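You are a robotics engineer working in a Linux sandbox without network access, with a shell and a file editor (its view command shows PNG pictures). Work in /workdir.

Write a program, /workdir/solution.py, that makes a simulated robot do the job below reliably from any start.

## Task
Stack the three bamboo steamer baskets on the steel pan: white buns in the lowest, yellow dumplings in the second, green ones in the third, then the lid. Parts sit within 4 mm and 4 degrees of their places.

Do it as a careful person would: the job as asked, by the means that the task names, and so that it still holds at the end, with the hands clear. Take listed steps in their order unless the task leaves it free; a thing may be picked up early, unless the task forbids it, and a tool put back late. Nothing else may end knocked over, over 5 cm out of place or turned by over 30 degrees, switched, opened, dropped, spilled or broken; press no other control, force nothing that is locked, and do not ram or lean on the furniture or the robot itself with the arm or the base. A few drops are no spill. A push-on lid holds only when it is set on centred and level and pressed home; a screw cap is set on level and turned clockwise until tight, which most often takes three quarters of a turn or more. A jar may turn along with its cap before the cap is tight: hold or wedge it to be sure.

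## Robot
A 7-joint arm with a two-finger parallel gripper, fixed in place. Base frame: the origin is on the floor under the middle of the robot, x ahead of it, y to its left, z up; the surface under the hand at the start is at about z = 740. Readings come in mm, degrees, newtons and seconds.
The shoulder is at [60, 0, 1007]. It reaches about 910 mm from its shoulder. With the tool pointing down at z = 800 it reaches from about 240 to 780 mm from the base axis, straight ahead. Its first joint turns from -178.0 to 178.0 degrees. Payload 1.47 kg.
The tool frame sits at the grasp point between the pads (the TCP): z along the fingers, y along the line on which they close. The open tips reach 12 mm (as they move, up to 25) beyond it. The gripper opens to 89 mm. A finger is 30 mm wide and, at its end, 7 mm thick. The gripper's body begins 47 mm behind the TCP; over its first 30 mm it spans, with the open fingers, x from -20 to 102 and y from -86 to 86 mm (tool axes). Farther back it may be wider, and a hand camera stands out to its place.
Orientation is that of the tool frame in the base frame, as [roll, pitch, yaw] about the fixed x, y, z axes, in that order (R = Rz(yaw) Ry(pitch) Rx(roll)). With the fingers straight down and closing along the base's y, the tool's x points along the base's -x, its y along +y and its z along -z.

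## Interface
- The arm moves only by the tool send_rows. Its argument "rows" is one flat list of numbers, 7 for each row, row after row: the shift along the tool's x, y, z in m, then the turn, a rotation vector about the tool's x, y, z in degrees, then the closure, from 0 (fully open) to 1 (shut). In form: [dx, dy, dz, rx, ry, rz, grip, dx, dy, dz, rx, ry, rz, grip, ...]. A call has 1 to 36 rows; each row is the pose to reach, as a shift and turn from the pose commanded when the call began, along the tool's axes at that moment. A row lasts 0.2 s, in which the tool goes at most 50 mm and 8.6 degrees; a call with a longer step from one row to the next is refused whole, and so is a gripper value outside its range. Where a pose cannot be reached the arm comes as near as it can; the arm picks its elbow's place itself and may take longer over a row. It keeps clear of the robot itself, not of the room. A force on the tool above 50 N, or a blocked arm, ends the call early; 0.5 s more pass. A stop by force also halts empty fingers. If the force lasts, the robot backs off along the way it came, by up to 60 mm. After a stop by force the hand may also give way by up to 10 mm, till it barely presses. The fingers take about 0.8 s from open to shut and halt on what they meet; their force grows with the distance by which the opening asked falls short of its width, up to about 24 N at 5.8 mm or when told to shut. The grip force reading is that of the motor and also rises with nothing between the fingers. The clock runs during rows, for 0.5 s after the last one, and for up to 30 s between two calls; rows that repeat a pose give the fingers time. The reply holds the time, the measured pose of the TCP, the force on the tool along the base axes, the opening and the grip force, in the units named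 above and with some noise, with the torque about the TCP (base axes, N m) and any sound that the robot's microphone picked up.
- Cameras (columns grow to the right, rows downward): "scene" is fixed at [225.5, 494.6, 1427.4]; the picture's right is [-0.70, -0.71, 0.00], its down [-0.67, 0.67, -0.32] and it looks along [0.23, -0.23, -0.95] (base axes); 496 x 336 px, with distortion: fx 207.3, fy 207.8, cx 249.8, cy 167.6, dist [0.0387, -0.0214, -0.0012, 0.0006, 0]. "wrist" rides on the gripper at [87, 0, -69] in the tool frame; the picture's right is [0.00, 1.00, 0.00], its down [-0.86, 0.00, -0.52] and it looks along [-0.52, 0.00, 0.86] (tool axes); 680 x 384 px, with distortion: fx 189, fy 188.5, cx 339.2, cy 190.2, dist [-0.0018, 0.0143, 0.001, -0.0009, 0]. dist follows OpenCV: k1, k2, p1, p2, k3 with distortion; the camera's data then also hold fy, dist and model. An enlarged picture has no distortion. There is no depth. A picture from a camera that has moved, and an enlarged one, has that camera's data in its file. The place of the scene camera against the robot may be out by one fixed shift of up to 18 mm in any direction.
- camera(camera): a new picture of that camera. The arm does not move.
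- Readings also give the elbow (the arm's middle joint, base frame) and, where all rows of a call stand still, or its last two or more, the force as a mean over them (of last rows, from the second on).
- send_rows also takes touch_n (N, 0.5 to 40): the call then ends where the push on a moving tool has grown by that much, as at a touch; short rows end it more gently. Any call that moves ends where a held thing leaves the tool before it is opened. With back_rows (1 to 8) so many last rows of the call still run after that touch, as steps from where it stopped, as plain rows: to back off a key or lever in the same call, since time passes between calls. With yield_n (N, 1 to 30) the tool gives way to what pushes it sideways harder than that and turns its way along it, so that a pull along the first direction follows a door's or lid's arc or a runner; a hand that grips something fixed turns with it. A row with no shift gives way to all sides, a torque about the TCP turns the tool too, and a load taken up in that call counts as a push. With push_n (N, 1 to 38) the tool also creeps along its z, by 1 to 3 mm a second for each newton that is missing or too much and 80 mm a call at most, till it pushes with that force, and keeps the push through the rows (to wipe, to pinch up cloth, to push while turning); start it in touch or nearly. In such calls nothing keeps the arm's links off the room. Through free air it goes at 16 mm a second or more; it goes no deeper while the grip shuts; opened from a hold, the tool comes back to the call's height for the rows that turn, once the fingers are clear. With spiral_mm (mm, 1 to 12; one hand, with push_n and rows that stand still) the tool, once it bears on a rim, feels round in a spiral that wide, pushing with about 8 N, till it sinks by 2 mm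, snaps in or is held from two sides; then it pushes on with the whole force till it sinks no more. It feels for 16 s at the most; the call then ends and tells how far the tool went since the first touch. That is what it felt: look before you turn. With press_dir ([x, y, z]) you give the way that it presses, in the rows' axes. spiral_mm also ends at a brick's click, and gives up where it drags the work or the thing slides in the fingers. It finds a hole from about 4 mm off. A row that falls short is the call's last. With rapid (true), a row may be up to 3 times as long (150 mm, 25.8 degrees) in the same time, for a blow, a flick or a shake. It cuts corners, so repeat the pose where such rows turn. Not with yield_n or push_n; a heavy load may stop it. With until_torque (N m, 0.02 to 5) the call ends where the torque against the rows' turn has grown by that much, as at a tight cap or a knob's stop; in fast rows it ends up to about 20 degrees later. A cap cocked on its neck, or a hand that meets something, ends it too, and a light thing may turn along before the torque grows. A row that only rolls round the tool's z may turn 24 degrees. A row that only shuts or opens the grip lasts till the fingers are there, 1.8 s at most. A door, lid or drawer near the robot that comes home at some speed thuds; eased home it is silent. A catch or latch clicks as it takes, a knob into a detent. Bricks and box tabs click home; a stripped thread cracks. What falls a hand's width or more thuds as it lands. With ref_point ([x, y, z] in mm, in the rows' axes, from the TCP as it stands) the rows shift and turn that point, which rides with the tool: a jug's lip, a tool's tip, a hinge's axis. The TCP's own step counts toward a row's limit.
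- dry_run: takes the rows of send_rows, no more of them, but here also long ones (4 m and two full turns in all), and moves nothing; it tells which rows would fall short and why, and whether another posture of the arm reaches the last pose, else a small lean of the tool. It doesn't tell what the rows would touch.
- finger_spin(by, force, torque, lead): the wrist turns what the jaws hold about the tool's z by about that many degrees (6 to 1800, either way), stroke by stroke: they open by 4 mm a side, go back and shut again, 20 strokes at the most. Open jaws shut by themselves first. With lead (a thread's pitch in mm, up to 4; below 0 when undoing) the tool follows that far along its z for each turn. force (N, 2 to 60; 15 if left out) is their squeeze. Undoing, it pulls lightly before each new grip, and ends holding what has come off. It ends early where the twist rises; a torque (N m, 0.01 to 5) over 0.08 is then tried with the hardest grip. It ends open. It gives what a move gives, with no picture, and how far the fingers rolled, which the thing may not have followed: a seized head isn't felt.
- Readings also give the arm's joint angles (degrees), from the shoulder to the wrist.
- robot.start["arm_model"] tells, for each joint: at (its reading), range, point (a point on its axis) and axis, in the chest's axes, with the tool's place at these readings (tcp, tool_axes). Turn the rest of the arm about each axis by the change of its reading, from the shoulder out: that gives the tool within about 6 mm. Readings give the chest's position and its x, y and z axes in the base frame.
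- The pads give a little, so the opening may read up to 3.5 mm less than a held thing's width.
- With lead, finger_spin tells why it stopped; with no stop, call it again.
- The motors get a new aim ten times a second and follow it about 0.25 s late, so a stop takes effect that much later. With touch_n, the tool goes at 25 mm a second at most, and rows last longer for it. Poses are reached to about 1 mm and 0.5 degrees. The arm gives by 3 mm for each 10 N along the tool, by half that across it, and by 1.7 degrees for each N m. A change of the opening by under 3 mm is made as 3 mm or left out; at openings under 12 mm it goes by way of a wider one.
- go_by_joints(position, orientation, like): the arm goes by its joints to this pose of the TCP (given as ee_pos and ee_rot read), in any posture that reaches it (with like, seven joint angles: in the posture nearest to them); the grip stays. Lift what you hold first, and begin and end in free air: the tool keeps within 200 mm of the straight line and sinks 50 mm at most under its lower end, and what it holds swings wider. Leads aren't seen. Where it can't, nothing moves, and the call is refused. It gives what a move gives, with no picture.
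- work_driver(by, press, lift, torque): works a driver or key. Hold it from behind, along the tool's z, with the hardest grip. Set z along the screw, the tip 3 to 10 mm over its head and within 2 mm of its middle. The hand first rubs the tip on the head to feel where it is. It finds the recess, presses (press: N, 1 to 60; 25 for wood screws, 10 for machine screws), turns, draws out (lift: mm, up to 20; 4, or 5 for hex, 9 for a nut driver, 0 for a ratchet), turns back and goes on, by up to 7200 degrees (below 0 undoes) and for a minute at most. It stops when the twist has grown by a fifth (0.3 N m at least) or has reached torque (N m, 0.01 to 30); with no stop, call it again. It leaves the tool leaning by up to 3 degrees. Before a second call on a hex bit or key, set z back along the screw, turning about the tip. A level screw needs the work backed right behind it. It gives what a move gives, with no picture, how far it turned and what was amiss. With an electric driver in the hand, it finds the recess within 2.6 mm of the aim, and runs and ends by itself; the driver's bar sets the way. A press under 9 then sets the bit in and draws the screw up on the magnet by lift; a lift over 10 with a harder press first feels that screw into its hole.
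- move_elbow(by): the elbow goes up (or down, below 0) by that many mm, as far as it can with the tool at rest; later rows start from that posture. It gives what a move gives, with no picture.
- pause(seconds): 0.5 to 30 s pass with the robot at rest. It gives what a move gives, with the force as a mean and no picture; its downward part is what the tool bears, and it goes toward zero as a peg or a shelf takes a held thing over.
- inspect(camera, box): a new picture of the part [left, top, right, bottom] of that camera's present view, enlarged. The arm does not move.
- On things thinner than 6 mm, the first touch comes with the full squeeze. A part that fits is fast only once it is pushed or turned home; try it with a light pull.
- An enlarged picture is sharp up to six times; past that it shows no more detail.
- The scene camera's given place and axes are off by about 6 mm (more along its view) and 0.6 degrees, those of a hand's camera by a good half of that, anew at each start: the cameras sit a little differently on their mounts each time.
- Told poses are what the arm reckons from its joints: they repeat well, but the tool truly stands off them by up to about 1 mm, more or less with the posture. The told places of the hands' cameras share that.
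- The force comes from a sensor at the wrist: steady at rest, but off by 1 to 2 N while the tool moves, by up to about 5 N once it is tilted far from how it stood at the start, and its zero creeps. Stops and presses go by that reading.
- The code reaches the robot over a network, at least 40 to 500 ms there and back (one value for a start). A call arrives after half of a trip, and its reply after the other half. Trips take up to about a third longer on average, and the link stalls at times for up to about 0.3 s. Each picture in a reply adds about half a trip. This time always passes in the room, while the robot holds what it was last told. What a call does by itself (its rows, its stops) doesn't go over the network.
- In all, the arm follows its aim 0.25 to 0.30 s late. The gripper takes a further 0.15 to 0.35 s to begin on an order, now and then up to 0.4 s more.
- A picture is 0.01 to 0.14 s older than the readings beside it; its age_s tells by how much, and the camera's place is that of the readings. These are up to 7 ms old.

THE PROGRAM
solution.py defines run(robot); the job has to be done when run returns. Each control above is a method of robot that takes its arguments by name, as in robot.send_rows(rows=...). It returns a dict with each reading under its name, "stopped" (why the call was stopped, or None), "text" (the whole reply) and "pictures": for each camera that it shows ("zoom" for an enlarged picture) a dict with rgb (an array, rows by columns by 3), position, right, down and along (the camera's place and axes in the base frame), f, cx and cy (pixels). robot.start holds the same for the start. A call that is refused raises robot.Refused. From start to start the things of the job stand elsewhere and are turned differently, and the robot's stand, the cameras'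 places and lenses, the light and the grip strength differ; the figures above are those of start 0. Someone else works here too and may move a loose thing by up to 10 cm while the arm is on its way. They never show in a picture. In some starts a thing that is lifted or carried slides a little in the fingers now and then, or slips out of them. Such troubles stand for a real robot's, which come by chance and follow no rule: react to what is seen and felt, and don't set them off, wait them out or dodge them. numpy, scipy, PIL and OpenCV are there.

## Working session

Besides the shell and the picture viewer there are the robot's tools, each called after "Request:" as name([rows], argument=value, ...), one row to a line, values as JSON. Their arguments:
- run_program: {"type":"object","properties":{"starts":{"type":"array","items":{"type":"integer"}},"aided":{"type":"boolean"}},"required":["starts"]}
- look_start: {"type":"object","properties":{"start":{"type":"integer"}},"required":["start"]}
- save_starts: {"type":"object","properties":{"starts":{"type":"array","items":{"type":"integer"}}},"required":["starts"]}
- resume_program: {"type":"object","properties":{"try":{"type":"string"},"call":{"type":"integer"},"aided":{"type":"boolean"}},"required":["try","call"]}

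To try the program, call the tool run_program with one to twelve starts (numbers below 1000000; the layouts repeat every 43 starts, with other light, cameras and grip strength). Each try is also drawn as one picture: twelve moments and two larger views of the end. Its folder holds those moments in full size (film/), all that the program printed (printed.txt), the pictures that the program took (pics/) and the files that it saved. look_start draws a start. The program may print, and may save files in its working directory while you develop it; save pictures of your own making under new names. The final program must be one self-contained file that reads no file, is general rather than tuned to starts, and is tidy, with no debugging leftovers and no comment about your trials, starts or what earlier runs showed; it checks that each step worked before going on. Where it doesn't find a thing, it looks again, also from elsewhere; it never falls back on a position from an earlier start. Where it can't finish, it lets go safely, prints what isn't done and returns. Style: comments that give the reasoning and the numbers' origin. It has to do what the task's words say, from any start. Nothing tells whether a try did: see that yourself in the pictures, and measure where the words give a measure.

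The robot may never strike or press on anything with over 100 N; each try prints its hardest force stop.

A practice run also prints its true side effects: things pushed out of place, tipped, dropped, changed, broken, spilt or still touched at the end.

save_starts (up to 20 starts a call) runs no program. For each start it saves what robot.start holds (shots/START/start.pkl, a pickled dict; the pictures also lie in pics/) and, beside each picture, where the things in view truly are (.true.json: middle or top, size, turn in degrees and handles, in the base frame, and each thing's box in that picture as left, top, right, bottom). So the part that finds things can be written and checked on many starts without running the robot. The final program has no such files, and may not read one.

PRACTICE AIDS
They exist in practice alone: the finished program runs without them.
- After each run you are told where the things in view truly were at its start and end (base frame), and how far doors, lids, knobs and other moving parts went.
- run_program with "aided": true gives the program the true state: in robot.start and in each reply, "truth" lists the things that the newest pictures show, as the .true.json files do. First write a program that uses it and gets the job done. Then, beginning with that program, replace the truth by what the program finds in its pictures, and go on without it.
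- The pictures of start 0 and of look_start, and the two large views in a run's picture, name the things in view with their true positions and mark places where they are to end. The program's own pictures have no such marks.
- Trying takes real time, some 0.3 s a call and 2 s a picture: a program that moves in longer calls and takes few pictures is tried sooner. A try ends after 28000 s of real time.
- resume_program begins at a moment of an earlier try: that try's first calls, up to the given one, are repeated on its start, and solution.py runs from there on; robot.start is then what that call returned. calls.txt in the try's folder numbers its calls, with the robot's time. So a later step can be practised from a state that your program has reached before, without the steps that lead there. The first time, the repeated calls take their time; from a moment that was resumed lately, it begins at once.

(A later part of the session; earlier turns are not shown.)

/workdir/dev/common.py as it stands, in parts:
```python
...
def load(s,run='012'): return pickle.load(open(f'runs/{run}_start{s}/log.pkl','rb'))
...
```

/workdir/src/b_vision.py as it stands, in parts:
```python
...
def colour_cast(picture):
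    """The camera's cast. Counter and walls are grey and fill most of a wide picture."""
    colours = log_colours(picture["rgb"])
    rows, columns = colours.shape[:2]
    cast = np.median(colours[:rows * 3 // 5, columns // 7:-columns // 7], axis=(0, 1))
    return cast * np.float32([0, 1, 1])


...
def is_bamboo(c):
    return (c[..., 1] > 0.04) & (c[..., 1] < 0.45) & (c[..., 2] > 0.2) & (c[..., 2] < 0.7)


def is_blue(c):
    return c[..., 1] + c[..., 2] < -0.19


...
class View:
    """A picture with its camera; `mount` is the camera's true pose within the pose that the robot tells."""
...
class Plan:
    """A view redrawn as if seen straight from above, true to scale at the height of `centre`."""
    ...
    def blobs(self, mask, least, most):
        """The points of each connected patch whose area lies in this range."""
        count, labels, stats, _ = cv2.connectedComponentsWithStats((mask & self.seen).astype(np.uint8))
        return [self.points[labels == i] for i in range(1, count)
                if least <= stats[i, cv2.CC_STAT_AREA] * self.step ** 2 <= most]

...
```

```bash
cd /workdir; cat src/b_vision.py
```

```text
# ---------------------------------------------------------------- pictures

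def log_colours(rgb):
    """Brightness, red over green and green over blue, as logarithms: the last two ignore light and shade."""
    level = np.log(cv2.GaussianBlur(rgb.astype(np.float32), (0, 0), 0.7) + 6)
    return np.dstack([level.mean(2), level[..., 0] - level[..., 1], level[..., 1] - level[..., 2]])


def colour_cast(picture):
    """The camera's cast. Counter and walls are grey and fill most of a wide picture."""
    colours = log_colours(picture["rgb"])
    rows, columns = colours.shape[:2]
    cast = np.median(colours[:rows * 3 // 5, columns // 7:-columns // 7], axis=(0, 1))
    return cast * np.float32([0, 1, 1])


# Measured (red over green, green over blue): bamboo (0.2, 0.37), tray (-0.14, -0.24), bun (0.02, 0.05),
# green dumpling (-0.2, 0.5), a yellow dumpling's pink top (0.2, 0.07) and its red dot (0.76, 0.65).
def is_bamboo(c):
    return (c[..., 1] > 0.04) & (c[..., 1] < 0.45) & (c[..., 2] > 0.2) & (c[..., 2] < 0.7)


def is_blue(c):
    return c[..., 1] + c[..., 2] < -0.19


def is_grey(c):
    return (np.abs(c[..., 1]) < 0.12) & (c[..., 2] > -0.1) & (c[..., 2] < 0.2)


def is_green(c):
    return (c[..., 1] < -0.06) & (c[..., 2] > 0.2)


def is_pink(c):
    return (c[..., 1] > 0.08) & (c[..., 1] > c[..., 2] - 0.03)


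def is_dot(c):
    return (c[..., 1] > 0.48) & (c[..., 2] > 0.25)


def camera_pose(picture):
    at = np.eye(4)
    at[:3] = np.column_stack([picture[key] for key in ("right", "down", "along", "position")])
    return at


def pixels(picture, camera, points):
    """Where points show in a picture taken from this camera pose, and their depth."""
    local = (points - camera[:3, 3]) @ camera[:3, :3]
    depth = np.maximum(local[..., 2], 1.0)
    # The lens model only holds within the picture, whose corners lie about 2.1 focal lengths out.
    x, y = np.clip(local[..., 0] / depth, -2.2, 2.2), np.clip(local[..., 1] / depth, -2.2, 2.2)
    k1, k2, p1, p2, k3 = picture.get("dist", (0,) * 5)
    r2 = x * x + y * y
    gain = 1 + r2 * (k1 + r2 * (k2 + r2 * k3))
    x, y = x * gain + 2 * p1 * x * y + p2 * (r2 + 2 * x * x), y * gain + 2 * p2 * x * y + p1 * (r2 + 2 * y * y)
    return np.stack([picture["cx"] + picture["f"] * x, picture["cy"] + picture.get("fy", picture["f"]) * y], -1), depth


class View:
    """A picture with its camera; `mount` is the camera's true pose within the pose that the robot tells."""

    def __init__(self, picture, cast, mount=np.eye(4)):
        self.picture = picture
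        self.camera = camera_pose(picture) @ mount
        self.colours = log_colours(picture["rgb"]) - cast
        self.clear = np.ones(self.colours.shape[:2], np.float32)

    def project(self, points):
        return pixels(self.picture, self.camera, points)[0]

    def grain(self, points):
        """The size of a pixel at these points."""
        return pixels(self.picture, self.camera, points)[1] / self.picture["f"]

    def hide(self, points):
        """Disregard the part of the picture that a convex body of these points covers."""
        cv2.fillConvexPoly(self.clear, cv2.convexHull(self.project(points).astype(np.int32)), 0.0)

    def sample(self, points):
        """Colours at a 2D array of points, and whether each point is in clear view."""
        where = self.project(points).astype(np.float32)
        return (cv2.remap(self.colours, where, None, cv2.INTER_LINEAR, borderMode=cv2.BORDER_REPLICATE),
                cv2.remap(self.clear, where, None, cv2.INTER_LINEAR) > 0.99)


class Plan:
    """A view redrawn as if seen straight from above, true to scale at the height of `centre`."""

    def __init__(self, view, centre, half, step):
        self.step = step
        offsets = np.arange(-half, half + step / 2, step)
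        self.x, self.y = np.meshgrid(offsets, offsets)
        self.points = np.dstack([self.x, self.y, 0 * self.x]) + centre
        self.colours, self.seen = view.sample(self.points)

    def slopes(self, blur):
        """Gradients of the three colour channels as complex numbers, whose angle is a heading."""
        smooth = cv2.GaussianBlur(self.colours, (0, 0), blur / self.step)
        dy, dx = np.gradient(smooth, self.step, axis=(0, 1))
        return dx + 1j * dy

    def blobs(self, mask, least, most):
        """The points of each connected patch whose area lies in this range."""
        count, labels, stats, _ = cv2.connectedComponentsWithStats((mask & self.seen).astype(np.uint8))
        return [self.points[labels == i] for i in range(1, count)
                if least <= stats[i, cv2.CC_STAT_AREA] * self.step ** 2 <= most]

    def circles(self, radii, least):
        """Centres round which the edges run along circles of these radii, the best first."""
        slopes = self.slopes(max(self.step, 1.0))
        # Squaring makes dark-to-light and light-to-dark alike; 0.012 per mm is the slope of mere grain.
        field = (slopes ** 2).sum(2) / ((np.abs(slopes) ** 2).sum(2) + 0.012 ** 2) * self.seen
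        n = int(max(radii) / self.step) + 3
        offset = self.step * (np.arange(-n, n + 1) + 1j * np.arange(-n, n + 1)[:, None])
        band = sum(np.exp(-((np.abs(offset) - r) / (1.5 * self.step)) ** 2) for r in radii)
        band /= band.sum()
        kernel = band * np.exp(2j * np.angle(offset))

        def summed(image, weights):
            return cv2.filter2D(image.astype(np.float32), -1, weights, borderType=cv2.BORDER_CONSTANT)
        share = summed(self.seen, band)
        score = (summed(field.real, kernel.real) + summed(field.imag, kernel.imag)) / np.maximum(share, 0.5)
        peaks = (score >= cv2.dilate(score, np.ones((n, n), np.uint8))) & (score > least)
        return self.points[peaks][np.argsort(-score[peaks])]


# ---------------------------------------------------------------- finding things

def outline(view, kind, at):
    """A thing's edges in its own frame: points (station, edge, xyz) and an outward direction per station."""
    if kind.rings:
        normals = unit(np.arange(0, 360, 3.0))
        return np.stack([normals * r + (0, 0, z) for r, z in kind.rings], 1), normals
    body = BODIES[kind]
    corners = body[ConvexHull(view.project(moved(at, body))).vertices]
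    corners = np.vstack([corners, corners[:1]])
    length = np.r_[0, np.cumsum(np.linalg.norm(np.diff(corners, axis=0), axis=1))]
    points = np.column_stack([np.interp(np.linspace(0, length[-1], 72, endpoint=False), length, c) for c in corners.T])
    eye = (np.linalg.inv(at) @ view.camera)[:3, 3]
    normals = np.cross(np.roll(points, -1, 0) - np.roll(points, 1, 0), points - eye)
    normals *= np.sign(((points - body.mean(0)) * normals).sum(1))[:, None] / np.linalg.norm(normals, axis=1)[:, None]
    return points[:, None], normals


def edge_offsets(view, points, normals, reach):
    """For each station: how far along its normal the edges fit best, how strong they are, and if it is in view."""
    grain = float(np.median(view.grain(points)))
    step = max(0.15, 0.4 * grain)
    shifts = np.arange(-reach - 2 * grain - 1, reach + 2 * grain + 1, step)
    lines = points[:, :, None] + normals[:, None, None] * shifts[:, None]
    colours, seen = view.sample(lines.reshape(-1, len(shifts), 3))
    slope = gaussian_filter1d(colours, max(0.3, 0.8 * grain) / step, axis=1, order=1, mode="nearest") / step
    # The square root lets several faint edges in the right spacing outweigh a single strong one.
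    strength = np.sqrt(np.linalg.norm(slope * (1, 1.5, 1.5), axis=2)).reshape(lines.shape[:3]).mean(1)
    best = np.argmax(strength * (np.abs(shifts) <= reach) * (1 - 0.2 * (shifts / reach) ** 2), axis=1)
    return shifts[best], strength[np.arange(len(best)), best], seen.reshape(lines.shape[:3]).all((1, 2))


LEVEL, TURNED, LOOSE = (0, 1), (0, 1, 3), (0, 1, 2, 4, 5)   # which of a pose's six numbers a fit may change


def fit(view, kind, at, free=LEVEL, reaches=(7, 4, 2.5), edges=outline):
    """Shift a pose until the thing's edges lie on the picture's. Gives it and the share of the edges that agree."""
    q, free, share = numbers(at), list(free), 0.0
    for reach in reaches:
        at = pose(*q)
        own, normals = edges(view, kind, at)
        points, normals = moved(at, own), normals @ at[:3, :3].T
        offsets, strength, seen = edge_offsets(view, points, normals, reach)
        if seen.mean() < 0.25:
            return at, 0.0
        own, points, normals, offsets = own[seen, 0], points[seen, 0], normals[seen], offsets[seen]
        found = view.project(points + normals * offsets[:, None])
        # Misses are taken across the edge in the picture, and scaled to mm at the thing.
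        across = view.project(points + np.cross(normals, at[:3, 2]) * bool(kind.rings)) - view.project(points)
        out = view.project(points + normals) - view.project(points)
        out -= across * ((out * across).sum(1) / ((across ** 2).sum(1) + 1e-9))[:, None]
        out *= (view.grain(points) / np.linalg.norm(out, axis=1))[:, None]
        start = q.copy()

        def misses(x):
            # The last unknown grows the outline: blur makes a bright thing look a little larger.
            q[free] = start[free] + x[:-1]
            return np.r_[((view.project(moved(pose(*q), own)) - found) * out).sum(1) + x[-1], 0.01 * x[:-1], x[-1]]
        solved = least_squares(misses, np.zeros(len(free) + 1), loss="cauchy", f_scale=reach / 6, x_scale=1.0,
                               xtol=1e-3, ftol=1e-4)
        miss = np.abs(misses(solved.x)[:len(own)])
        close = 0.6 + 0.5 * view.grain(points)
        share = float(np.mean((miss < close) & (strength[seen] > 0.1))) * (abs(solved.x[-1]) < 2 * close.mean())
    return pose(*q), share


def share_of(view, test, at, radii, height):
    """The share of points on these circles round a pose whose colour passes a test."""
    colours, seen = view.sample(moved(at, np.stack([unit(np.arange(0, 360, 10)) * r + (0, 0, height) for r in radii])))
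    return test(colours)[seen].mean() if seen.any() else 0.0


def looks_like(view, kind, at):
    """Whether the colours within a fitted outline are those of this kind of thing."""
    if kind is PAN:
        return share_of(view, is_grey, at, (68, 72, 76), PAN.height) > 0.7
    if kind is BUN:
        return share_of(view, is_grey, at, (4, 9, 14), 20) > 0.8
    if kind is YELLOW:
        return share_of(view, is_pink, at, (6, 8), 29) > 0.6
    if kind is GREEN:
        return share_of(view, is_green, at, (3, 7), 14) > 0.8
    rim = kind.rings[0][1]
    if share_of(view, is_bamboo, at, (66,), rim) < 0.7:
        return False
    # The lid is as bright as its rim all over; a basket's shaded inside is far darker (by about 0.6).
    colours, seen = view.sample(moved(at, np.stack([unit(np.arange(0, 360, 5)) * r + (0, 0, rim) for r in (66.5, 25, 35, 45, 50)])))
    if not seen[1:].any():
        return False
    hollow = np.median(colours[0, seen[0], 0]) - np.percentile(colours[1:, :, 0][seen[1:]], 30) > 0.25
    return hollow == (kind is BASKET)


def refind(view, kind, at):
    """The exact pose of a thing that stands within a few mm of this one, or None."""
    at, share = fit(view, kind, at, TURNED if kind is GREEN else LEVEL)
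    return at if share > 0.6 and looks_like(view, kind, at) else None


def find(view, kind, centre, half):
    """Poses of all things of a kind that stand at the height of `centre` and within `half` of it."""
    height = {BUN: 11, GREEN: 8, YELLOW: DOT_HEIGHT}.get(kind) or kind.rings[0][1]
    step = max(0.5 if kind is YELLOW else 1.0, (half + kind.radius) / 350)
    plan = Plan(view, np.add(centre, (0, 0, height)), half + kind.radius, step)
    if kind is YELLOW:
        guesses = [pose(*blob.mean(0)) for blob in plan.blobs(is_dot(plan.colours), 10, 110)]
    elif kind is GREEN:
        guesses = [pose(*blob.mean(0), long_axis(blob)) for blob in plan.blobs(is_green(plan.colours), 600, 2600)]
    else:
        radii = [BUN.radius + 0.7] if kind is BUN else [r for r, _ in kind.rings[:2]]
        guesses = [pose(*point) for point in plan.circles(radii, 0.3)[:12]]
    found = []
    for guess in guesses:
        guess = raised(guess, -height)
        if kind is GREEN:
            guess = right_way_round(view, guess)
        at = refind(view, kind, guess)
        if at is not None and all(apart(at, other) > kind.radius / 2 for other in found):
            found.append(at)
    return found


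def long_axis(points):
    spread = points[:, :2] - points[:, :2].mean(0)
    return np.degrees(np.angle(((spread[:, 0] + 1j * spread[:, 1]) ** 2).sum())) / 2


def right_way_round(view, at):
    """Of a green dumpling's two possible headings, the one whose bulge is on the side where the picture has it."""
    fits = [fit(view, GREEN, at @ pose(yaw=turn), TURNED) for turn in (0, 180)]
    return max(fits, key=lambda result: result[1])[0]


def edge_heading(view, at, height, radii, blur, fold):
    """The heading across the edges in a ring round a pose; they repeat `fold` times in a full turn."""
    plan = Plan(view, moved(at, np.array([[0, 0, height]]))[0], radii[1] + 3 * blur, 0.5)
    slope = plan.slopes(blur)[..., 0]
    radius = np.hypot(plan.x, plan.y)
    use = plan.seen & (radius >= radii[0]) & (radius < radii[1])
    return np.degrees(np.angle((np.abs(slope) ** 2 * np.exp(1j * fold * np.angle(slope)))[use].sum())) / fold


def handle_outline(view, kind, at):
    """The pan's two wire handles, laid out as `outline` does: both sides of each straight piece."""
    pieces = [((-14, 104.5), (14, 104.5)), ((20.5, 85), (18.5, 99)), ((-20.5, 85), (-18.5, 99))]
    points, normals = [], []
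    for side in (-1, 1):
        for a, b in side * np.array(pieces):
            normal = np.array([b[1] - a[1], a[0] - b[0], 0]) / np.linalg.norm(b - a)
            for p in np.linspace(a, b, 10):
                points.append([np.r_[p, 39] + normal * edge for edge in (-2.3, 2.3)])
                normals.append(normal)
    return np.array(points), np.array(normals)


def with_heading(view, kind, at):
    """The pose turned to the pan's handles, a basket's slats or the lid's weave, as seen from above."""
    if kind is BASKET:
        yaw = edge_heading(view, at, BASKET_FLOOR, (0, 46), 0.7, 2)
    elif kind is LID:
        # The weave's squares give the axes; its broad stripes, which run at 45 degrees, tell x from y.
        squares, stripes = edge_heading(view, at, 27, (20, 54), 0.5, 4), edge_heading(view, at, 27, (20, 50), 4, 2) + 45
        yaw = stripes + wrap(squares - stripes, 90)
    else:
        own, normals = handle_outline(view, kind, at)

        def agreement(yaw):
            trial = pose(*at[:3, 3], yaw)
            _, strength, seen = edge_offsets(view, moved(trial, own), normals @ trial[:3, :3].T, 0.8)
            return (strength * seen).sum()
        yaw = max(np.arange(0, 180, 1.5), key=agreement)
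        yaw = max(yaw + np.arange(-1.5, 1.6, 0.25), key=agreement)
    q = numbers(at)
    return pose(*q[:3], yaw) if tilt_of(at) < 0.1 else at @ pose(yaw=yaw - q[3])


def find_tray(view, centre, half):
    """The tray's pose from its blue patch, or None unless its whole outline is in view."""
    plan = Plan(view, np.add(centre, (0, 0, TRAY_RIM - 2)), half, max(1.0, half / 400))
    blue = cv2.morphologyEx(is_blue(plan.colours).astype(np.uint8), cv2.MORPH_OPEN, np.ones((3, 3), np.uint8))
    for blob in plan.blobs(blue > 0, 25e3, 75e3):
        middle, size, yaw = cv2.minAreaRect(blob[:, :2].astype(np.float32))
        if np.abs(np.sort(size) - 2 * np.array(TRAY_HALF)).max() < 14:
            return pose(*middle, centre[2], yaw + 90 * (size[0] > size[1]))
    return None
```

```bash
cd /workdir; cat dev/lib1.py; cat dev/common.py; cat dev/t1.py
```

```text
import numpy as np, cv2, pickle
from scipy.spatial.transform import Rotation as Rot
DOWN=np.diag([1.,-1,-1])
def rotation(q): return Rot.from_euler('ZYX',[q[3],-q[4],q[5]],degrees=True).as_matrix()@DOWN
def unit(a): return np.array([np.cos(np.radians(a)),np.sin(np.radians(a))])
def heading(p): return np.degrees(np.arctan2(p[1],p[0]-60))
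class A:
    def __init__(s,robot):
        s.robot=robot; s.r=r=robot.start; s.g=0; s.log=[]
        y,l,ro=Rot.from_matrix(Rot.from_euler('xyz',r['ee_rot'],degrees=True).as_matrix()@DOWN).as_euler('ZYX',degrees=True)
        want=heading(r['ee_pos'])-r['joint angles'][6]
        s.q=np.array([*r['ee_pos'],y+360*round((want-y)/360),-l,ro])
    def go(s,q,gap=None,**kw):
        q=np.array(q,float); 
        if gap is not None: s.g=1-gap/88.8
        if abs(q[3]-s.q[3])>170: s.go((q+s.q)/2)
        d=q-s.q; n=int(max(1,np.ceil(np.linalg.norm(d[:3])/40),np.ceil(np.linalg.norm(d[3:])/7)))
        R0=rotation(s.q); rows=[]
        for k in list(range(1,n+1))+[n]:
            w=s.q+d*k/n
            rows+=[*(R0.T@(w[:3]-s.q[:3])/1000),*Rot.from_matrix(R0.T@rotation(w)).as_rotvec(degrees=True),s.g]
        s.r=s.robot.send_rows(rows=[float(x) for x in rows],**kw); s.q=q
        e=np.linalg.norm(np.array(s.r['ee_pos'])-q[:3])
        if s.r['stopped'] or e>2: print('STOP',e,q.round(),s.r['text'])
    def pic(s,tag,P=None,half=None):
        if P is None: r=s.robot.camera(camera='wrist'); c=r['pictures']['wrist']
        else:
            R=rotation(s.q); d=R.T@(np.array(P)-s.q[:3])-[87,0,-69]; z=d@[-.515,0,.857]
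            u=339+189*d[1]/z; v=190+189*(d@[-.857,0,-.515])/z; h=min(189*half/z,190); w=h*680/384
            u=np.clip(u,w,680-w); v=np.clip(v,h,384-h)
            r=s.robot.inspect(camera='wrist',box=[int(u-w),int(v-h),int(u+w),int(v+h)]); c=r['pictures']['zoom']
        s.log.append(dict(tag=tag,pic=c,r={k:s.r[k] for k in ('ee_pos','ee_rot','finger_gap','joint angles')},truth=r.get('truth'),P=P))
def truth(r,name): return [t for t in r['truth'] if name in t['name']]
import pickle,numpy as np,cv2,glob
from scipy.spatial.transform import Rotation as Rot
def load(s,run='012'): return pickle.load(open(f'runs/{run}_start{s}/log.pkl','rb'))
def proj(c,P):
    d=P-c['position']; z=d@c['along']
    return np.stack([c['cx']+c['f']*(d@c['right'])/z,c['cy']+c['f']*(d@c['down'])/z],-1)
import sys,time; sys.path.insert(0,'dev')
from common import *
exec(open('src/a_base.py').read()+open('src/b_vision.py').read())
np.set_printoptions(precision=1,suppress=True,linewidth=200)
M=pickle.load(open('dev/M.pkl','rb'))
K={'pan':PAN,'basket':BASKET,'lid':LID,'bun':BUN,'open':YELLOW,'cres':GREEN}
_fit=fit
def fit(*a,**k):
    global last
    r=_fit(*a,**k); last=r[1]; return r
for s in M:
    L=load(s)['log']; T=L[0]['truth']; m=M[s][0]
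    mount=np.eye(4); mount[:3,3]=m[:3]; mount[:3,:3]=Rot.from_rotvec(m[3:],degrees=True).as_matrix().T
    cast=colour_cast(L[0]['pic'])
    def rep(v,n,c,half,head=False):
        k=K[n]; t0=time.time(); F=find(v,k,c,half); out=[]
        for at in F:
            t=min((t for t in T if n in t['name']),key=lambda t:np.linalg.norm(at[:2,3]-t['centre'][:2]))
            refind(v,k,at)
            if head and k.period==180: at=with_heading(v,k,at)
            out.append('(%.1f %.1f%s q%.2f)'%(*(at[:2,3]-t['centre'][:2]),' a%.1f'%wrap(yaw_of(at)-t['yaw'],k.period) if k.period==360 or head and k.period else '',last))
        return n[:3]+' '+''.join(out)+' %.1fs '%(time.time()-t0)
    v=View(L[0]['pic'],cast,mount)
    tr=find_tray(v,(400,400,740),650)
    print(s,'OVER',*[rep(v,n,(400,400,740),600) for n in ('pan','basket','lid')],'tray',None if tr is None else numbers(tr)[:4])
    v=View(L[1]['pic'],cast,mount)
    print('   CAL',*[rep(v,n,(*L[1]['P'][:2],744),200) for n in ('bun','open','cres')])
    print('   CLOSE',*[rep(View(e['pic'],cast,mount),e['tag'],(*e['P'][:2],740+4*(K[e['tag']] in FOODS)),20,True) for e in L if e['tag'] in K])
```

```bash
cd /workdir; cat dev/v3.py; cat dev/mz.py; cat dev/e6.py; cat dev/e7.py; ls shots | head -50; ls shots/0; cat shots/0/pics/*scene*.true.json | head -c 2500
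```

```text
from common import *
from scipy.optimize import least_squares
np.set_printoptions(precision=2,suppress=True,linewidth=200)
def cam(c,m):
    A=np.array([c['right'],c['down'],c['along']]); A2=Rot.from_rotvec(m[3:],degrees=True).as_matrix()@A
    return dict(c,position=c['position']+A.T@m[:3],right=A2[0],down=A2[1],along=A2[2])
def back(c,px,z):
    px=np.atleast_2d(px); d=np.outer((px[:,0]-c['cx'])/c['f'],c['right'])+np.outer((px[:,1]-c['cy'])/c['f'],c['down'])+c['along']
    return c['position']+d*((z-c['position'][2])/d[:,2])[:,None]
M={}
for s in (21,18,3,9,11,7):
    L=load(s)['log']; T=L[0]['truth']
    lg=lambda c:np.log(cv2.GaussianBlur(c['rgb'].astype(np.float32),(0,0),.7)+6)
    o=lg(L[0]['pic'])[20:220,100:580].reshape(-1,3); o=o-o.mean(1,keepdims=True); w=np.median(o,0)
    P=np.array([t['centre'] for t in T if 'open' in t['name']]); P[:,2]=775
    obs=[]
    for e in L:
        if e['tag'] not in('cal',): continue
        f=lg(e['pic'])-w; a=f[...,0]-f[...,1]
        n,lab,st,ce=cv2.connectedComponentsWithStats((a>.48).astype(np.uint8))
        for i in range(1,n):
            if st[i,4]<30: continue
            q=back(e['pic'],ce[i],775)[0]; d=np.linalg.norm(P-q,axis=1)
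            if d.min()<15: obs.append((e['pic'],d.argmin(),ce[i]))
    def res(x):
        out=[]
        for c,k,px in obs:
            q=back(cam(c,x[:6]),px,x[6])[0]; out+=list((q[:2]-x[7+2*k:9+2*k])/.3)
        return np.r_[out,(x[6]-775.3)/.3,x[:3]/3,x[3:6]/.25]
    r=least_squares(res,np.r_[np.zeros(6),775,P[:,:2].ravel()])
    x=r.x; cov=np.linalg.inv(r.jac.T@r.jac)
    print(s,len(obs),'mount',x[:6],'z',x[6].round(2),'rms',(r.fun[:-6].std()*.3).round(2),'err',(x[7:].reshape(-1,2)-P[:,:2]).mean(0),'sd',np.sqrt(np.diag(cov))[:7])
    M[s]=(x[:6],w,x[6])
pickle.dump(M,open('dev/M.pkl','wb'))
import cv2,glob,numpy as np,sys
# usage: mz.py run cols idx...
d=glob.glob(f'runs/{sys.argv[1]}_*')[0]; cols=int(sys.argv[2])
f=sorted(glob.glob(d+'/pics/*.png'))
if len(sys.argv)>3: f=[x for i in sys.argv[3:] for x in f if int(x.split('/')[-1][:3])==int(i)]
else: f=f[2:]
ims=[]
for x in f:
    im=cv2.imread(x); c=np.zeros((385,680,3),np.uint8); h,w=im.shape[:2]; c[:min(h,385),:min(w,680)]=im[:385,:680]
    cv2.putText(c,x.split('/')[-1][:3],(5,20),0,0.6,(0,0,255),2); ims.append(c)
while len(ims)%cols: ims.append(np.zeros_like(ims[0]))
cv2.imwrite('dev/z.png',np.vstack([np.hstack(ims[r*cols:r*cols+cols]) for r in range(len(ims)//cols)]))
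def run(robot):
    a=A(robot); S=np.array([60,0])
    a.go([*(S+430*unit(42)),1060,42,28,0])
    a.pic('over')
    T=a.log[0]['truth']; get=lambda n:[np.array(t['centre']) for t in T if n in t['name']]
    c=np.mean(get('open'),0); h=heading(c); rr=np.linalg.norm(c[:2]-S)
    c2=S+unit(h)*min(rr,660)
    for dz,tw,lean,back in ((920,0,30,60),(890,-115,0,0),(890,115,0,0),(850,0,0,30)):
        a.go([*(c2-unit(h)*back),dz,h+tw,lean,0]); a.pic('cal',c,95)
    for n in ('bun','open','cres'):
        P=sorted(get(n),key=lambda p:np.linalg.norm(p[:2]-S))[0]; h=heading(P)
        a.go([*(P[:2]-unit(h)*20),820,h,0,0],gap=55); a.pic(n,P,45)
    for n,P,z in [('pan',get('pan')[0],794)]+[('basket',p,797) for p in get('basket')[1:]]+[('lid',get('lid')[0],770)]:
        h=heading(P); rr=np.linalg.norm(P[:2]-S)
        a.go([*(S+unit(h)*min(rr-85,720)),z+110,h,15,0]); a.pic(n,[P[0],P[1],z],115)
    if abs(robot.start['ee_pos'][0]+125.6)<1:
        cam=robot.start['pictures']['scene']; P=np.array([450,250,1000.]); d=P+[0,0,100]-cam['position']; hd=np.degrees(np.arctan2(d[1],d[0]))
        for q in ([*P,hd+90,0,-35],[*P,hd,-35,0]):
            a.go(q); D=P-100*rotation(q)[:,2]-cam['position']; z=D@cam['along']; u=cam['cx']+cam['f']*(D@cam['right'])/z; v=cam['cy']+cam['f']*(D@cam['down'])/z
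            r=robot.inspect(camera='scene',box=[int(u-100),int(max(0,v-75)),int(min(496,u+100)),int(v+75)])
            a.log.append(dict(tag='hand',pic=r['pictures']['zoom'],r={k:a.r[k] for k in ('ee_pos','ee_rot')}))
    pickle.dump(dict(log=a.log,start={k:v for k,v in robot.start.items()}),open('log.pkl','wb'))
def run(robot):
    a=A(robot)
    a.go([250,430,900,60,0,0],gap=0)
    c=np.array([251,474.]); ex=unit(-31); ey=unit(59)
    for d in (139,136,133,130,127,124):
        p=c-ey*d-ex*5
        a.go([*p,785,-31+180,0,0])
        a.go([*p,779,-31+180,0,0])
        R=rotation(a.q)
        r=robot.send_rows(rows=[float(x) for k in range(1,9) for x in (0,0,k*.002,0,0,0,1)],touch_n=3)
        print(d+7,round(r['ee_pos'][2]-24.3,1),[t['centre'] for t in r['truth'] if 'tray' in t['name']], ((np.array(r['ee_pos'][:2])-c)@-ey+7).round(1))
        a.q[:3]=r['ee_pos']; a.go([*p,785,-31+180,0,0])
        if d==139: robot.camera(camera='wrist')
0
1
10
11
12
13
14
15
16
17
18
19
2
20
21
22
23
24
25
26
27
28
29
3
30
31
32
33
34
35
36
37
38
39
4
40
41
42
5
6
7
8
9
pics
start.pkl
{"time_s": 0.0, "things": [{"name": "steel steamer pan", "centre": [489.0, 454.0, 767.0], "size": [158.0, 214.0, 54.0], "yaw": -7.0, "tilt": 0, "foot_top_z": [740.0, 794.0], "box": [169, 142, 228, 191]}, {"name": "bamboo basket", "centre": [493.0, 199.0, 768.0], "size": [138.0, 138.0, 57.0], "yaw": -44.0, "tilt": 0, "foot_top_z": [740.0, 797.0], "box": [234, 98, 274, 139]}, {"name": "pork bun", "centre": [278.0, 696.0, 759.0], "size": [44.0, 44.0, 31.0], "yaw": -47.0, "tilt": 0, "foot_top_z": [744.0, 775.0], "box": [177, 265, 193, 283]}, {"name": "pork bun", "centre": [377.0, 622.0, 759.0], "size": [44.0, 44.0, 31.0], "yaw": -35.0, "tilt": 0, "foot_top_z": [744.0, 775.0], "box": [176, 221, 191, 238]}, {"name":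 "pork bun", "centre": [302.0, 625.0, 759.0], "size": [44.0, 44.0, 31.0], "yaw": -23.0, "tilt": 0, "foot_top_z": [744.0, 775.0], "box": [191, 240, 207, 257]}, {"name": "bamboo basket", "centre": [642.0, 318.0, 768.0], "size": [138.0, 138.0, 57.0], "yaw": -29.0, "tilt": 0, "foot_top_z": [740.0, 797.0], "box": [180, 92, 221, 134]}, {"name": "open dumpling", "centre": [230.0, 632.0, 760.0], "size": [33.0, 32.0, 32.0], "yaw": -47.0, "tilt": 0, "foot_top_z": [744.0, 776.0], "box": [206, 263, 219, 278]}, {"name": "open dumpling", "centre": [329.0, 558.0, 760.0], "size": [33.0, 32.0, 32.0], "yaw": -35.0, "tilt": 0, "foot_top_z": [744.0, 776.0], "box": [203, 220, 215, 232]}, {"name": "open dumpling", "centre": [189.0, 581.0, 760.0], "size": [33.0, 32.0, 32.0], "yaw": -23.0, "tilt": 0, "foot_top_z": [744.0, 776.0], "box": [229, 260, 241, 274]}, {"name": "open dumpling", "centre": [258.0, 566.0, 760.0], "size": [33.0, 32.0, 32.0], "yaw": -11.0, "tilt": 0, "foot_top_z": [744.0, 776.0], "box": [217, 239, 229, 251]}, {"name": "bamboo basket", "centre": [722.0, 122.0, 768.0], "size": [138.0, 138.0, 57.0], "yaw": 121.0, "tilt": 0, "foot_top_z": [740.0, 797.0], "box": [207, 50, 244, 89]}, {"name": "crescent dumpling", "centre": [278.0, 501.0, 758.0], "size": [52.0, 28.0, 28.0], "yaw": -47.0, "tilt": 0, "foot_top_z": [744.0, 772.0], "box": [230, 215, 239, 233]}, {"name": "crescent dumpling", "centre": [163.0, 515.0, 758.0], "size": [52.0, 28.0, 28.0], "yaw": -35.0, "tilt": 0, "foot_top_z": [744.0, 772.0], "box": [252, 247, 262, 265]}, {"name": "crescent dumpling", "centre": [229.0, 460.0, 758.0], "size": [52.0, 28.0, 28.0], "yaw": -23.0, "tilt": 0, "foot_top_z": [744.0, 772.0], "box": [249, 219, 260, 235]}, {"name": "woven steamer lid", "centre": [359.0, 311.0, 766.0]
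```

View /workdir/start0/pics/000_scene.png

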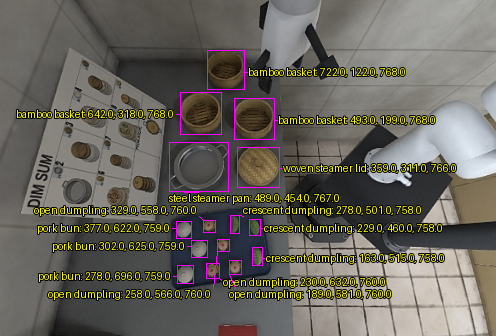

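View /workdir/start0/pics/000_wrist.png

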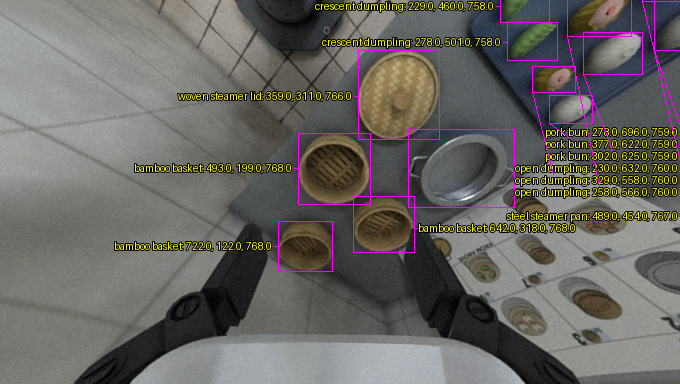

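```bash
cd /workdir; cat > dev/lay.py <<'E'
import json,glob,numpy as np,pickle
np.set_printoptions(precision=0,suppress=True,linewidth=220)
for s in range(43):
    T={}
    for f in glob.glob(f'shots/{s}/pics/*.true.json'):
        for t in json.load(open(f))['things']: T[(t['name'],tuple(t['centre']))]=t
    T=list(T.values())
    st=pickle.load(open(f'shots/{s}/start.pkl','rb'))
    pan=[t for t in T if 'pan' in t['name']][0]; p=np.array(pan['centre'][:2])
    R=np.array([[np.cos(np.radians(135)),np.sin(np.radians(135))],[np.cos(np.radians(45)),np.sin(np.radians(45))]])
    rel=lambda n:[tuple((R@(np.array(t['centre'][:2])-p)).round().astype(int).tolist()) for t in T if n in t['name']]
    if s%3==0: print(s,'pan',p,'base',(R@(np.array([60,0])-p)).round(),'B',sorted(rel('basket')),'L',rel('lid'),'T',rel('tray'),[t['yaw'] for t in T if 'tray' in t['name']],'ee',np.array(st['ee_pos']), 'cam',np.array(st['pictures']['scene']['position']))
print([ (t['name'],t['centre'],t['size']) for t in T if not any(k in t['name'] for k in ('basket','dumpling','bun'))])
print(st.keys()); print(st['arm_model'])
E
python3 dev/lay.py
```

```text
0 pan [489. 454.] base [ -18. -624.] B [(-400, -70), (-204, 12), (-183, -177)] L [(-9, -193)] T [] [] ee [ 413.  208. 1058.] cam [ 226.  495. 1427.]
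3 pan [525. 419.] base [  33. -625.] B [(-347, -94), (-190, 5), (-169, -190)] L [(23, -179)] T [(234, -83)] [-43.0] ee [ 404.  349. 1044.] cam [  66.  503. 1273.]
6 pan [560. 454.] base [  33. -675.] B [(-371, -94), (-189, 11), (-187, -186)] L [(-26, -182)] T [] [] ee [ 357.  128. 1056.] cam [ 401.  493. 1427.]
9 pan [419. 454.] base [ -67. -575.] B [(-401, -83), (-202, 1), (-192, -184)] L [(0, -184)] T [] [] ee [ 364.  391. 1089.] cam [ 397.  637. 1270.]
12 pan [525. 419.] base [  33. -625.] B [(-346, -88), (-190, 5), (-175, -170)] L [(-18, -178)] T [(228, -104)] [-56.0] ee [312. 323. 991.] cam [ 230.  641. 1270.]
15 pan [595. 419.] base [  82. -675.] B [(-336, -33), (-190, 5), (-175, -185)] L [(45, -188)] T [] [] ee [454. 150. 996.] cam [ 236.  501. 1272.]
18 pan [595. 419.] base [  82. -675.] B [(-384, -28), (-190, 5), (-173, -188)] L [(4, -187)] T [(242, -86)] [-57.0] ee [ 361.  289. 1085.] cam [ 394.  641. 1429.]
21 pan [419. 525.] base [-117. -625.] B [(-385, -154), (-202, -197), (-196, 1)] L [(-42, -195)] T [] [] ee [-126.  457.  996.] cam [  61.  506. 1430.]
24 pan [454. 489.] base [ -67. -624.] B [(-375, -100), (-190, 5), (-175, -170)] L [(5, -183)] T [(221, -57)] [-47.0] ee [ 95. 469. 995.] cam [ 393.  644. 1268.]
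27 pan [419. 525.] base [-117. -625.] B [(-341, -91), (-190, 4), (-162, -194)] L [(9, -186)] T [] [] ee [ -91.  419. 1046.] cam [ 215.  640. 1429.]
30 pan [525. 419.] base [  33. -625.] B [(-376, -40), (-190, 5), (-182, -177)] L [(-13, -194)] T [(235, -93)] [-37.0] ee [ 355.  297. 1098.] cam [  58.  638. 1431.]
33 pan [560. 454.] base [  33. -675.] B [(-401, -142), (-218, -196), (-196, 19)] L [(-19, -189)] T [(231, -85)] [-39.0] ee [ 445.  291. 1075.] cam [ 231.  640. 1271.]
36 pan [419. 454.] base [ -67. -575.] B [(-334, -95), (-190, 4), (-170, -192)] L [(-3, -191)] T [] [] ee [ 366.  282. 1091.] cam [  54.  638. 1430.]
39 pan [419. 454.] base [ -67. -575.] B [(-400, -121), (-212, -177), (-190, 4)] L [(6, -185)] T [] [] ee [-117.  516.  991.] cam [ 214.  496. 1427.]
42 pan [489. 383.] base [  33. -574.] B [(-335, -86), (-190, 5), (-175, -170)] L [(-11, -186)] T [(234, -70)] [-57.0] ee [ 256.  335. 1079.] cam [ 400.  495. 1427.]
[('steel steamer pan', [489.0, 383.0, 767.0], [158.0, 214.0, 54.0]), ('woven steamer lid', [365.0, 244.0, 766.0], [138.0, 138.0, 53.0]), ('blue dim sum tray', [274.0, 499.0, 746.0], [200.0, 290.0, 12.0])]
dict_keys(['stopped', 'text', 'time_s', 'ee_pos', 'ee_rot', 'force', 'wrist_torque', 'finger_gap', 'grasp_force', 'joint angles', 'elbow', 'chest position', 'chest axes', 'pictures', 'arm_model'])
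{'at': [59.43, -17.57, 0.15, 116.45, 0.0, 81.01, -120.47], 'range': [[-175.0, 175.0], [-116.0, 118.0], [-175.0, 175.0], [-3.0, 181.0], [-175.0, 175.0], [-95.0, 178.0], [-175.0, 175.0]], 'point': [[60.0, 0.0, 0.0], [60.0, 0.0, 0.0], [15.0, -76.2, 279.3], [40.3, -33.0, 295.2], [217.8, 269.1, 318.9], [217.8, 269.1, 318.9], [256.4, 334.8, 222.0]], 'axis': [[0.0, 0.0, 1.0], [-0.861, 0.5086, 0.0], [-0.1536, -0.26, 0.9533], [-0.8623, 0.5065, -0.0008], [0.5005, 0.8519, -0.1543], [-0.8623, 0.5065, -0.0007], [0.0016, 0.0013, -1.0]], 'slides': [False, False, False, False, False, False, False], 'tcp': [256.7, 335.0, 72.2], 'tool_axes': [[-1.0, -0.0007, -0.0016], [-0.0007, 1.0, 0.0013], [0.0016, 0.0013, -1.0]]}
```

```bash
cd /workdir; cat > dev/lay2.py <<'E'
import json,glob,numpy as np,pickle
np.set_printoptions(precision=0,suppress=True,linewidth=220)
out=[]
for s in range(43):
    T={}
    for f in glob.glob(f'shots/{s}/pics/*.true.json'):
        for t in json.load(open(f))['things']: T[(t['name'],tuple(t['centre']))]=t
    T=list(T.values())
    st=pickle.load(open(f'shots/{s}/start.pkl','rb')); c=st['pictures']['scene']
    p=np.array(c['position']); a=np.array(c['along']); hit=p+a*(740-p[2])/a[2]
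    P=np.array([t['centre'][:2] for t in T if any(k in t['name'] for k in('basket','dumpling','bun','lid','pan'))])
    mid=(P.min(0)+P.max(0))/2
    out.append([*hit[:2],*mid,*(hit[:2]-mid),len(P)])
out=np.array(out); print(out.min(0),out.max(0)); print(out[::4])
E
python3 dev/lay2.py
```

```text
[  15.   28.  280.  238. -417. -358.   15.] [704. 691. 547. 486. 174. 234.  15.]
[[ 391.  330.  442.  409.  -51.  -79.   15.]
 [ 320.  388.  410.  452.  -91.  -64.   15.]
 [ 137.  264.  348.  340. -210.  -76.   15.]
 [ 503.  403.  441.  364.   62.   38.   15.]
 [ 484.  380.  475.  461.    9.  -81.   15.]
 [ 148.  461.  360.  440. -212.   21.   15.]
 [ 236.  507.  398.  438. -162.   70.   15.]
 [ 263.  392.  401.  446. -138.  -54.   15.]
 [ 113.  329.  296.  414. -183.  -86.   15.]
 [ 184.  251.  324.  408. -140. -156.   15.]
 [  15.  263.  430.  312. -415.  -49.   15.]]
```

```bash
cd /workdir; cat > dev/t2.py <<'E'
import sys,time,json; sys.path.insert(0,'dev')
from common import *
exec(open('src/a_base.py').read()+open('src/b_vision.py').read())
np.set_printoptions(precision=0,suppress=True,linewidth=220)
out=[]
for s in range(43):
    T={}
    for f in glob.glob(f'shots/{s}/pics/*.true.json'):
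        for t in json.load(open(f))['things']: T[(t['name'],tuple(t['centre']))]=t
    T=list(T.values())
    st=pickle.load(open(f'shots/{s}/start.pkl','rb')); c=st['pictures']['scene']
    P=np.array([t['centre'][:2] for t in T if any(k in t['name'] for k in('basket','dumpling','bun','lid','pan'))])
    cast=colour_cast(c)
    v=View(c,cast); pl=Plan(v,(60,0,770),900,4)
    B=pl.blobs(is_bamboo(pl.colours),8e3,90e3); Tr=pl.blobs(is_blue(pl.colours),15e3,80e3)
    bm=np.mean([t['centre'][:2] for t in T if 'basket' in t['name'] or 'lid' in t['name']],0)
    tm=np.mean([t['centre'][:2] for t in T if 'dump' in t['name'] or 'bun' in t['name']],0)
    print(s,(cast*100)[1:],(colour_cast(st['pictures']['wrist'])*100)[1:],len(B),np.median(np.vstack(B),0)[:2]-bm if B else None,len(Tr),np.median(np.vstack(Tr),0)[:2]-tm if Tr else None)
E
python3 dev/t2.py
```

```text
0 [2. 4.] [-1.  3.] 7 [-66. -50.] 1 [  9. -12.]
1 [ 9. 10.] [7. 8.] 5 [-0. 22.] 1 [  0. -15.]
2 [ 2. 10.] [-3.  9.] 5 [-164. -104.] 1 [1. 6.]
3 [ 6. 15.] [ 9. 15.] 4 [ 19. -53.] 1 [ 0. -3.]
4 [6. 9.] [-4. -1.] 4 [39. -0.] 1 [-5.  3.]
5 [6. 8.] [1. 4.] 5 [ 18. -58.] 1 [-1.  4.]
6 [ 9. 13.] [ 8. 11.] 7 [-657. -270.] 1 [  3. -16.]
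7 [ 5. 14.] [ 5. 13.] 3 [ 92. -17.] 1 [ 2. 10.]
8 [6. 6.] [2. 5.] 3 [ 64. -24.] 1 [ 3. -3.]
9 [0. 5.] [1. 5.] 4 [ 64. -22.] 1 [22. -4.]
10 [ 6. 10.] [ 8. 10.] 7 [-737. -224.] 1 [ -1. -16.]
11 [-7.  3.] [-5.  1.] 4 [-10. -33.] 1 [ 7. -5.]
12 [ 4. 12.] [ 4. 13.] 0 None 1 [-5. -4.]
13 [4. 9.] [5. 9.] 4 [-245.   44.] 1 [-17. -11.]
14 [2. 8.] [3. 8.] 3 [ 61. -27.] 1 [-31. -23.]
15 [ 7. 13.] [ 6. 12.] 4 [ 24. -40.] 1 [3. 6.]
16 [ 7. 12.] [4. 8.] 5 [ 16. -13.] 1 [-2. -4.]
17 [3. 8.] [ 6. 11.] 3 [27. -5.] 1 [  2. -18.]
18 [5. 8.] [0. 3.] 3 [ 20. -14.] 1 [ 2. -6.]
19 [2. 8.] [-2.  1.] 5 [ -52. -107.] 1 [  2. -10.]
20 [8. 9.] [11.  9.] 4 [45. -3.] 1 [ 2. -5.]
21 [5. 6.] [10.  7.] 4 [ 12. -39.] 1 [-1. -3.]
22 [ 7. 10.] [7. 7.] 6 [-203. -228.] 1 [15. -8.]
23 [4. 9.] [4. 7.] 4 [44.  8.] 1 [-4.  1.]
24 [-0.  5.] [2. 1.] 6 [-61. -64.] 1 [11. -2.]
25 [4. 5.] [9. 7.] 6 [-662. -190.] 1 [ -4. -17.]
26 [ 6. 10.] [2. 7.] 6 [-516.  -98.] 1 [-7. -7.]
27 [1. 6.] [1. 4.] 4 [-137.  -42.] 1 [-3. -6.]
28 [5. 6.] [4. 5.] 5 [-124. -112.] 1 [  4. -13.]
29 [2. 7.] [-0.  4.] 5 [ -50. -329.] 1 [ 8. -4.]
30 [6. 7.] [3. 6.] 5 [-812. -289.] 1 [-12.  -4.]
31 [3. 8.] [3. 5.] 4 [-49. -46.] 1 [ 6. -7.]
32 [2. 7.] [3. 6.] 4 [ 33. -10.] 1 [11. -1.]
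33 [ 7. 11.] [ 7. 10.] 3 [ 66. -37.] 1 [-3. -6.]
34 [7. 6.] [-1.  2.] 2 [-63. -80.] 1 [-3. -4.]
35 [6. 8.] [7. 9.] 3 [29. -7.] 1 [-5. -9.]
36 [-2.  2.] [1. 6.] 4 [-10. -63.] 1 [-1. -0.]
37 [2. 8.] [-2.  5.] 5 [ -49. -100.] 1 [15. 10.]
38 [ 5. 15.] [4. 6.] 6 [-68. -76.] 1 [ 10. -25.]
39 [4. 9.] [3. 8.] 6 [-783. -241.] 1 [ -8. -11.]
40 [7. 9.] [9. 6.] 5 [-154. -106.] 1 [9. 1.]
41 [-1.  4.] [4. 7.] 6 [-210. -104.] 1 [5. 7.]
42 [ 7. 14.] [ 3. 11.] 5 [-118.  -64.] 1 [  8. -12.]
```

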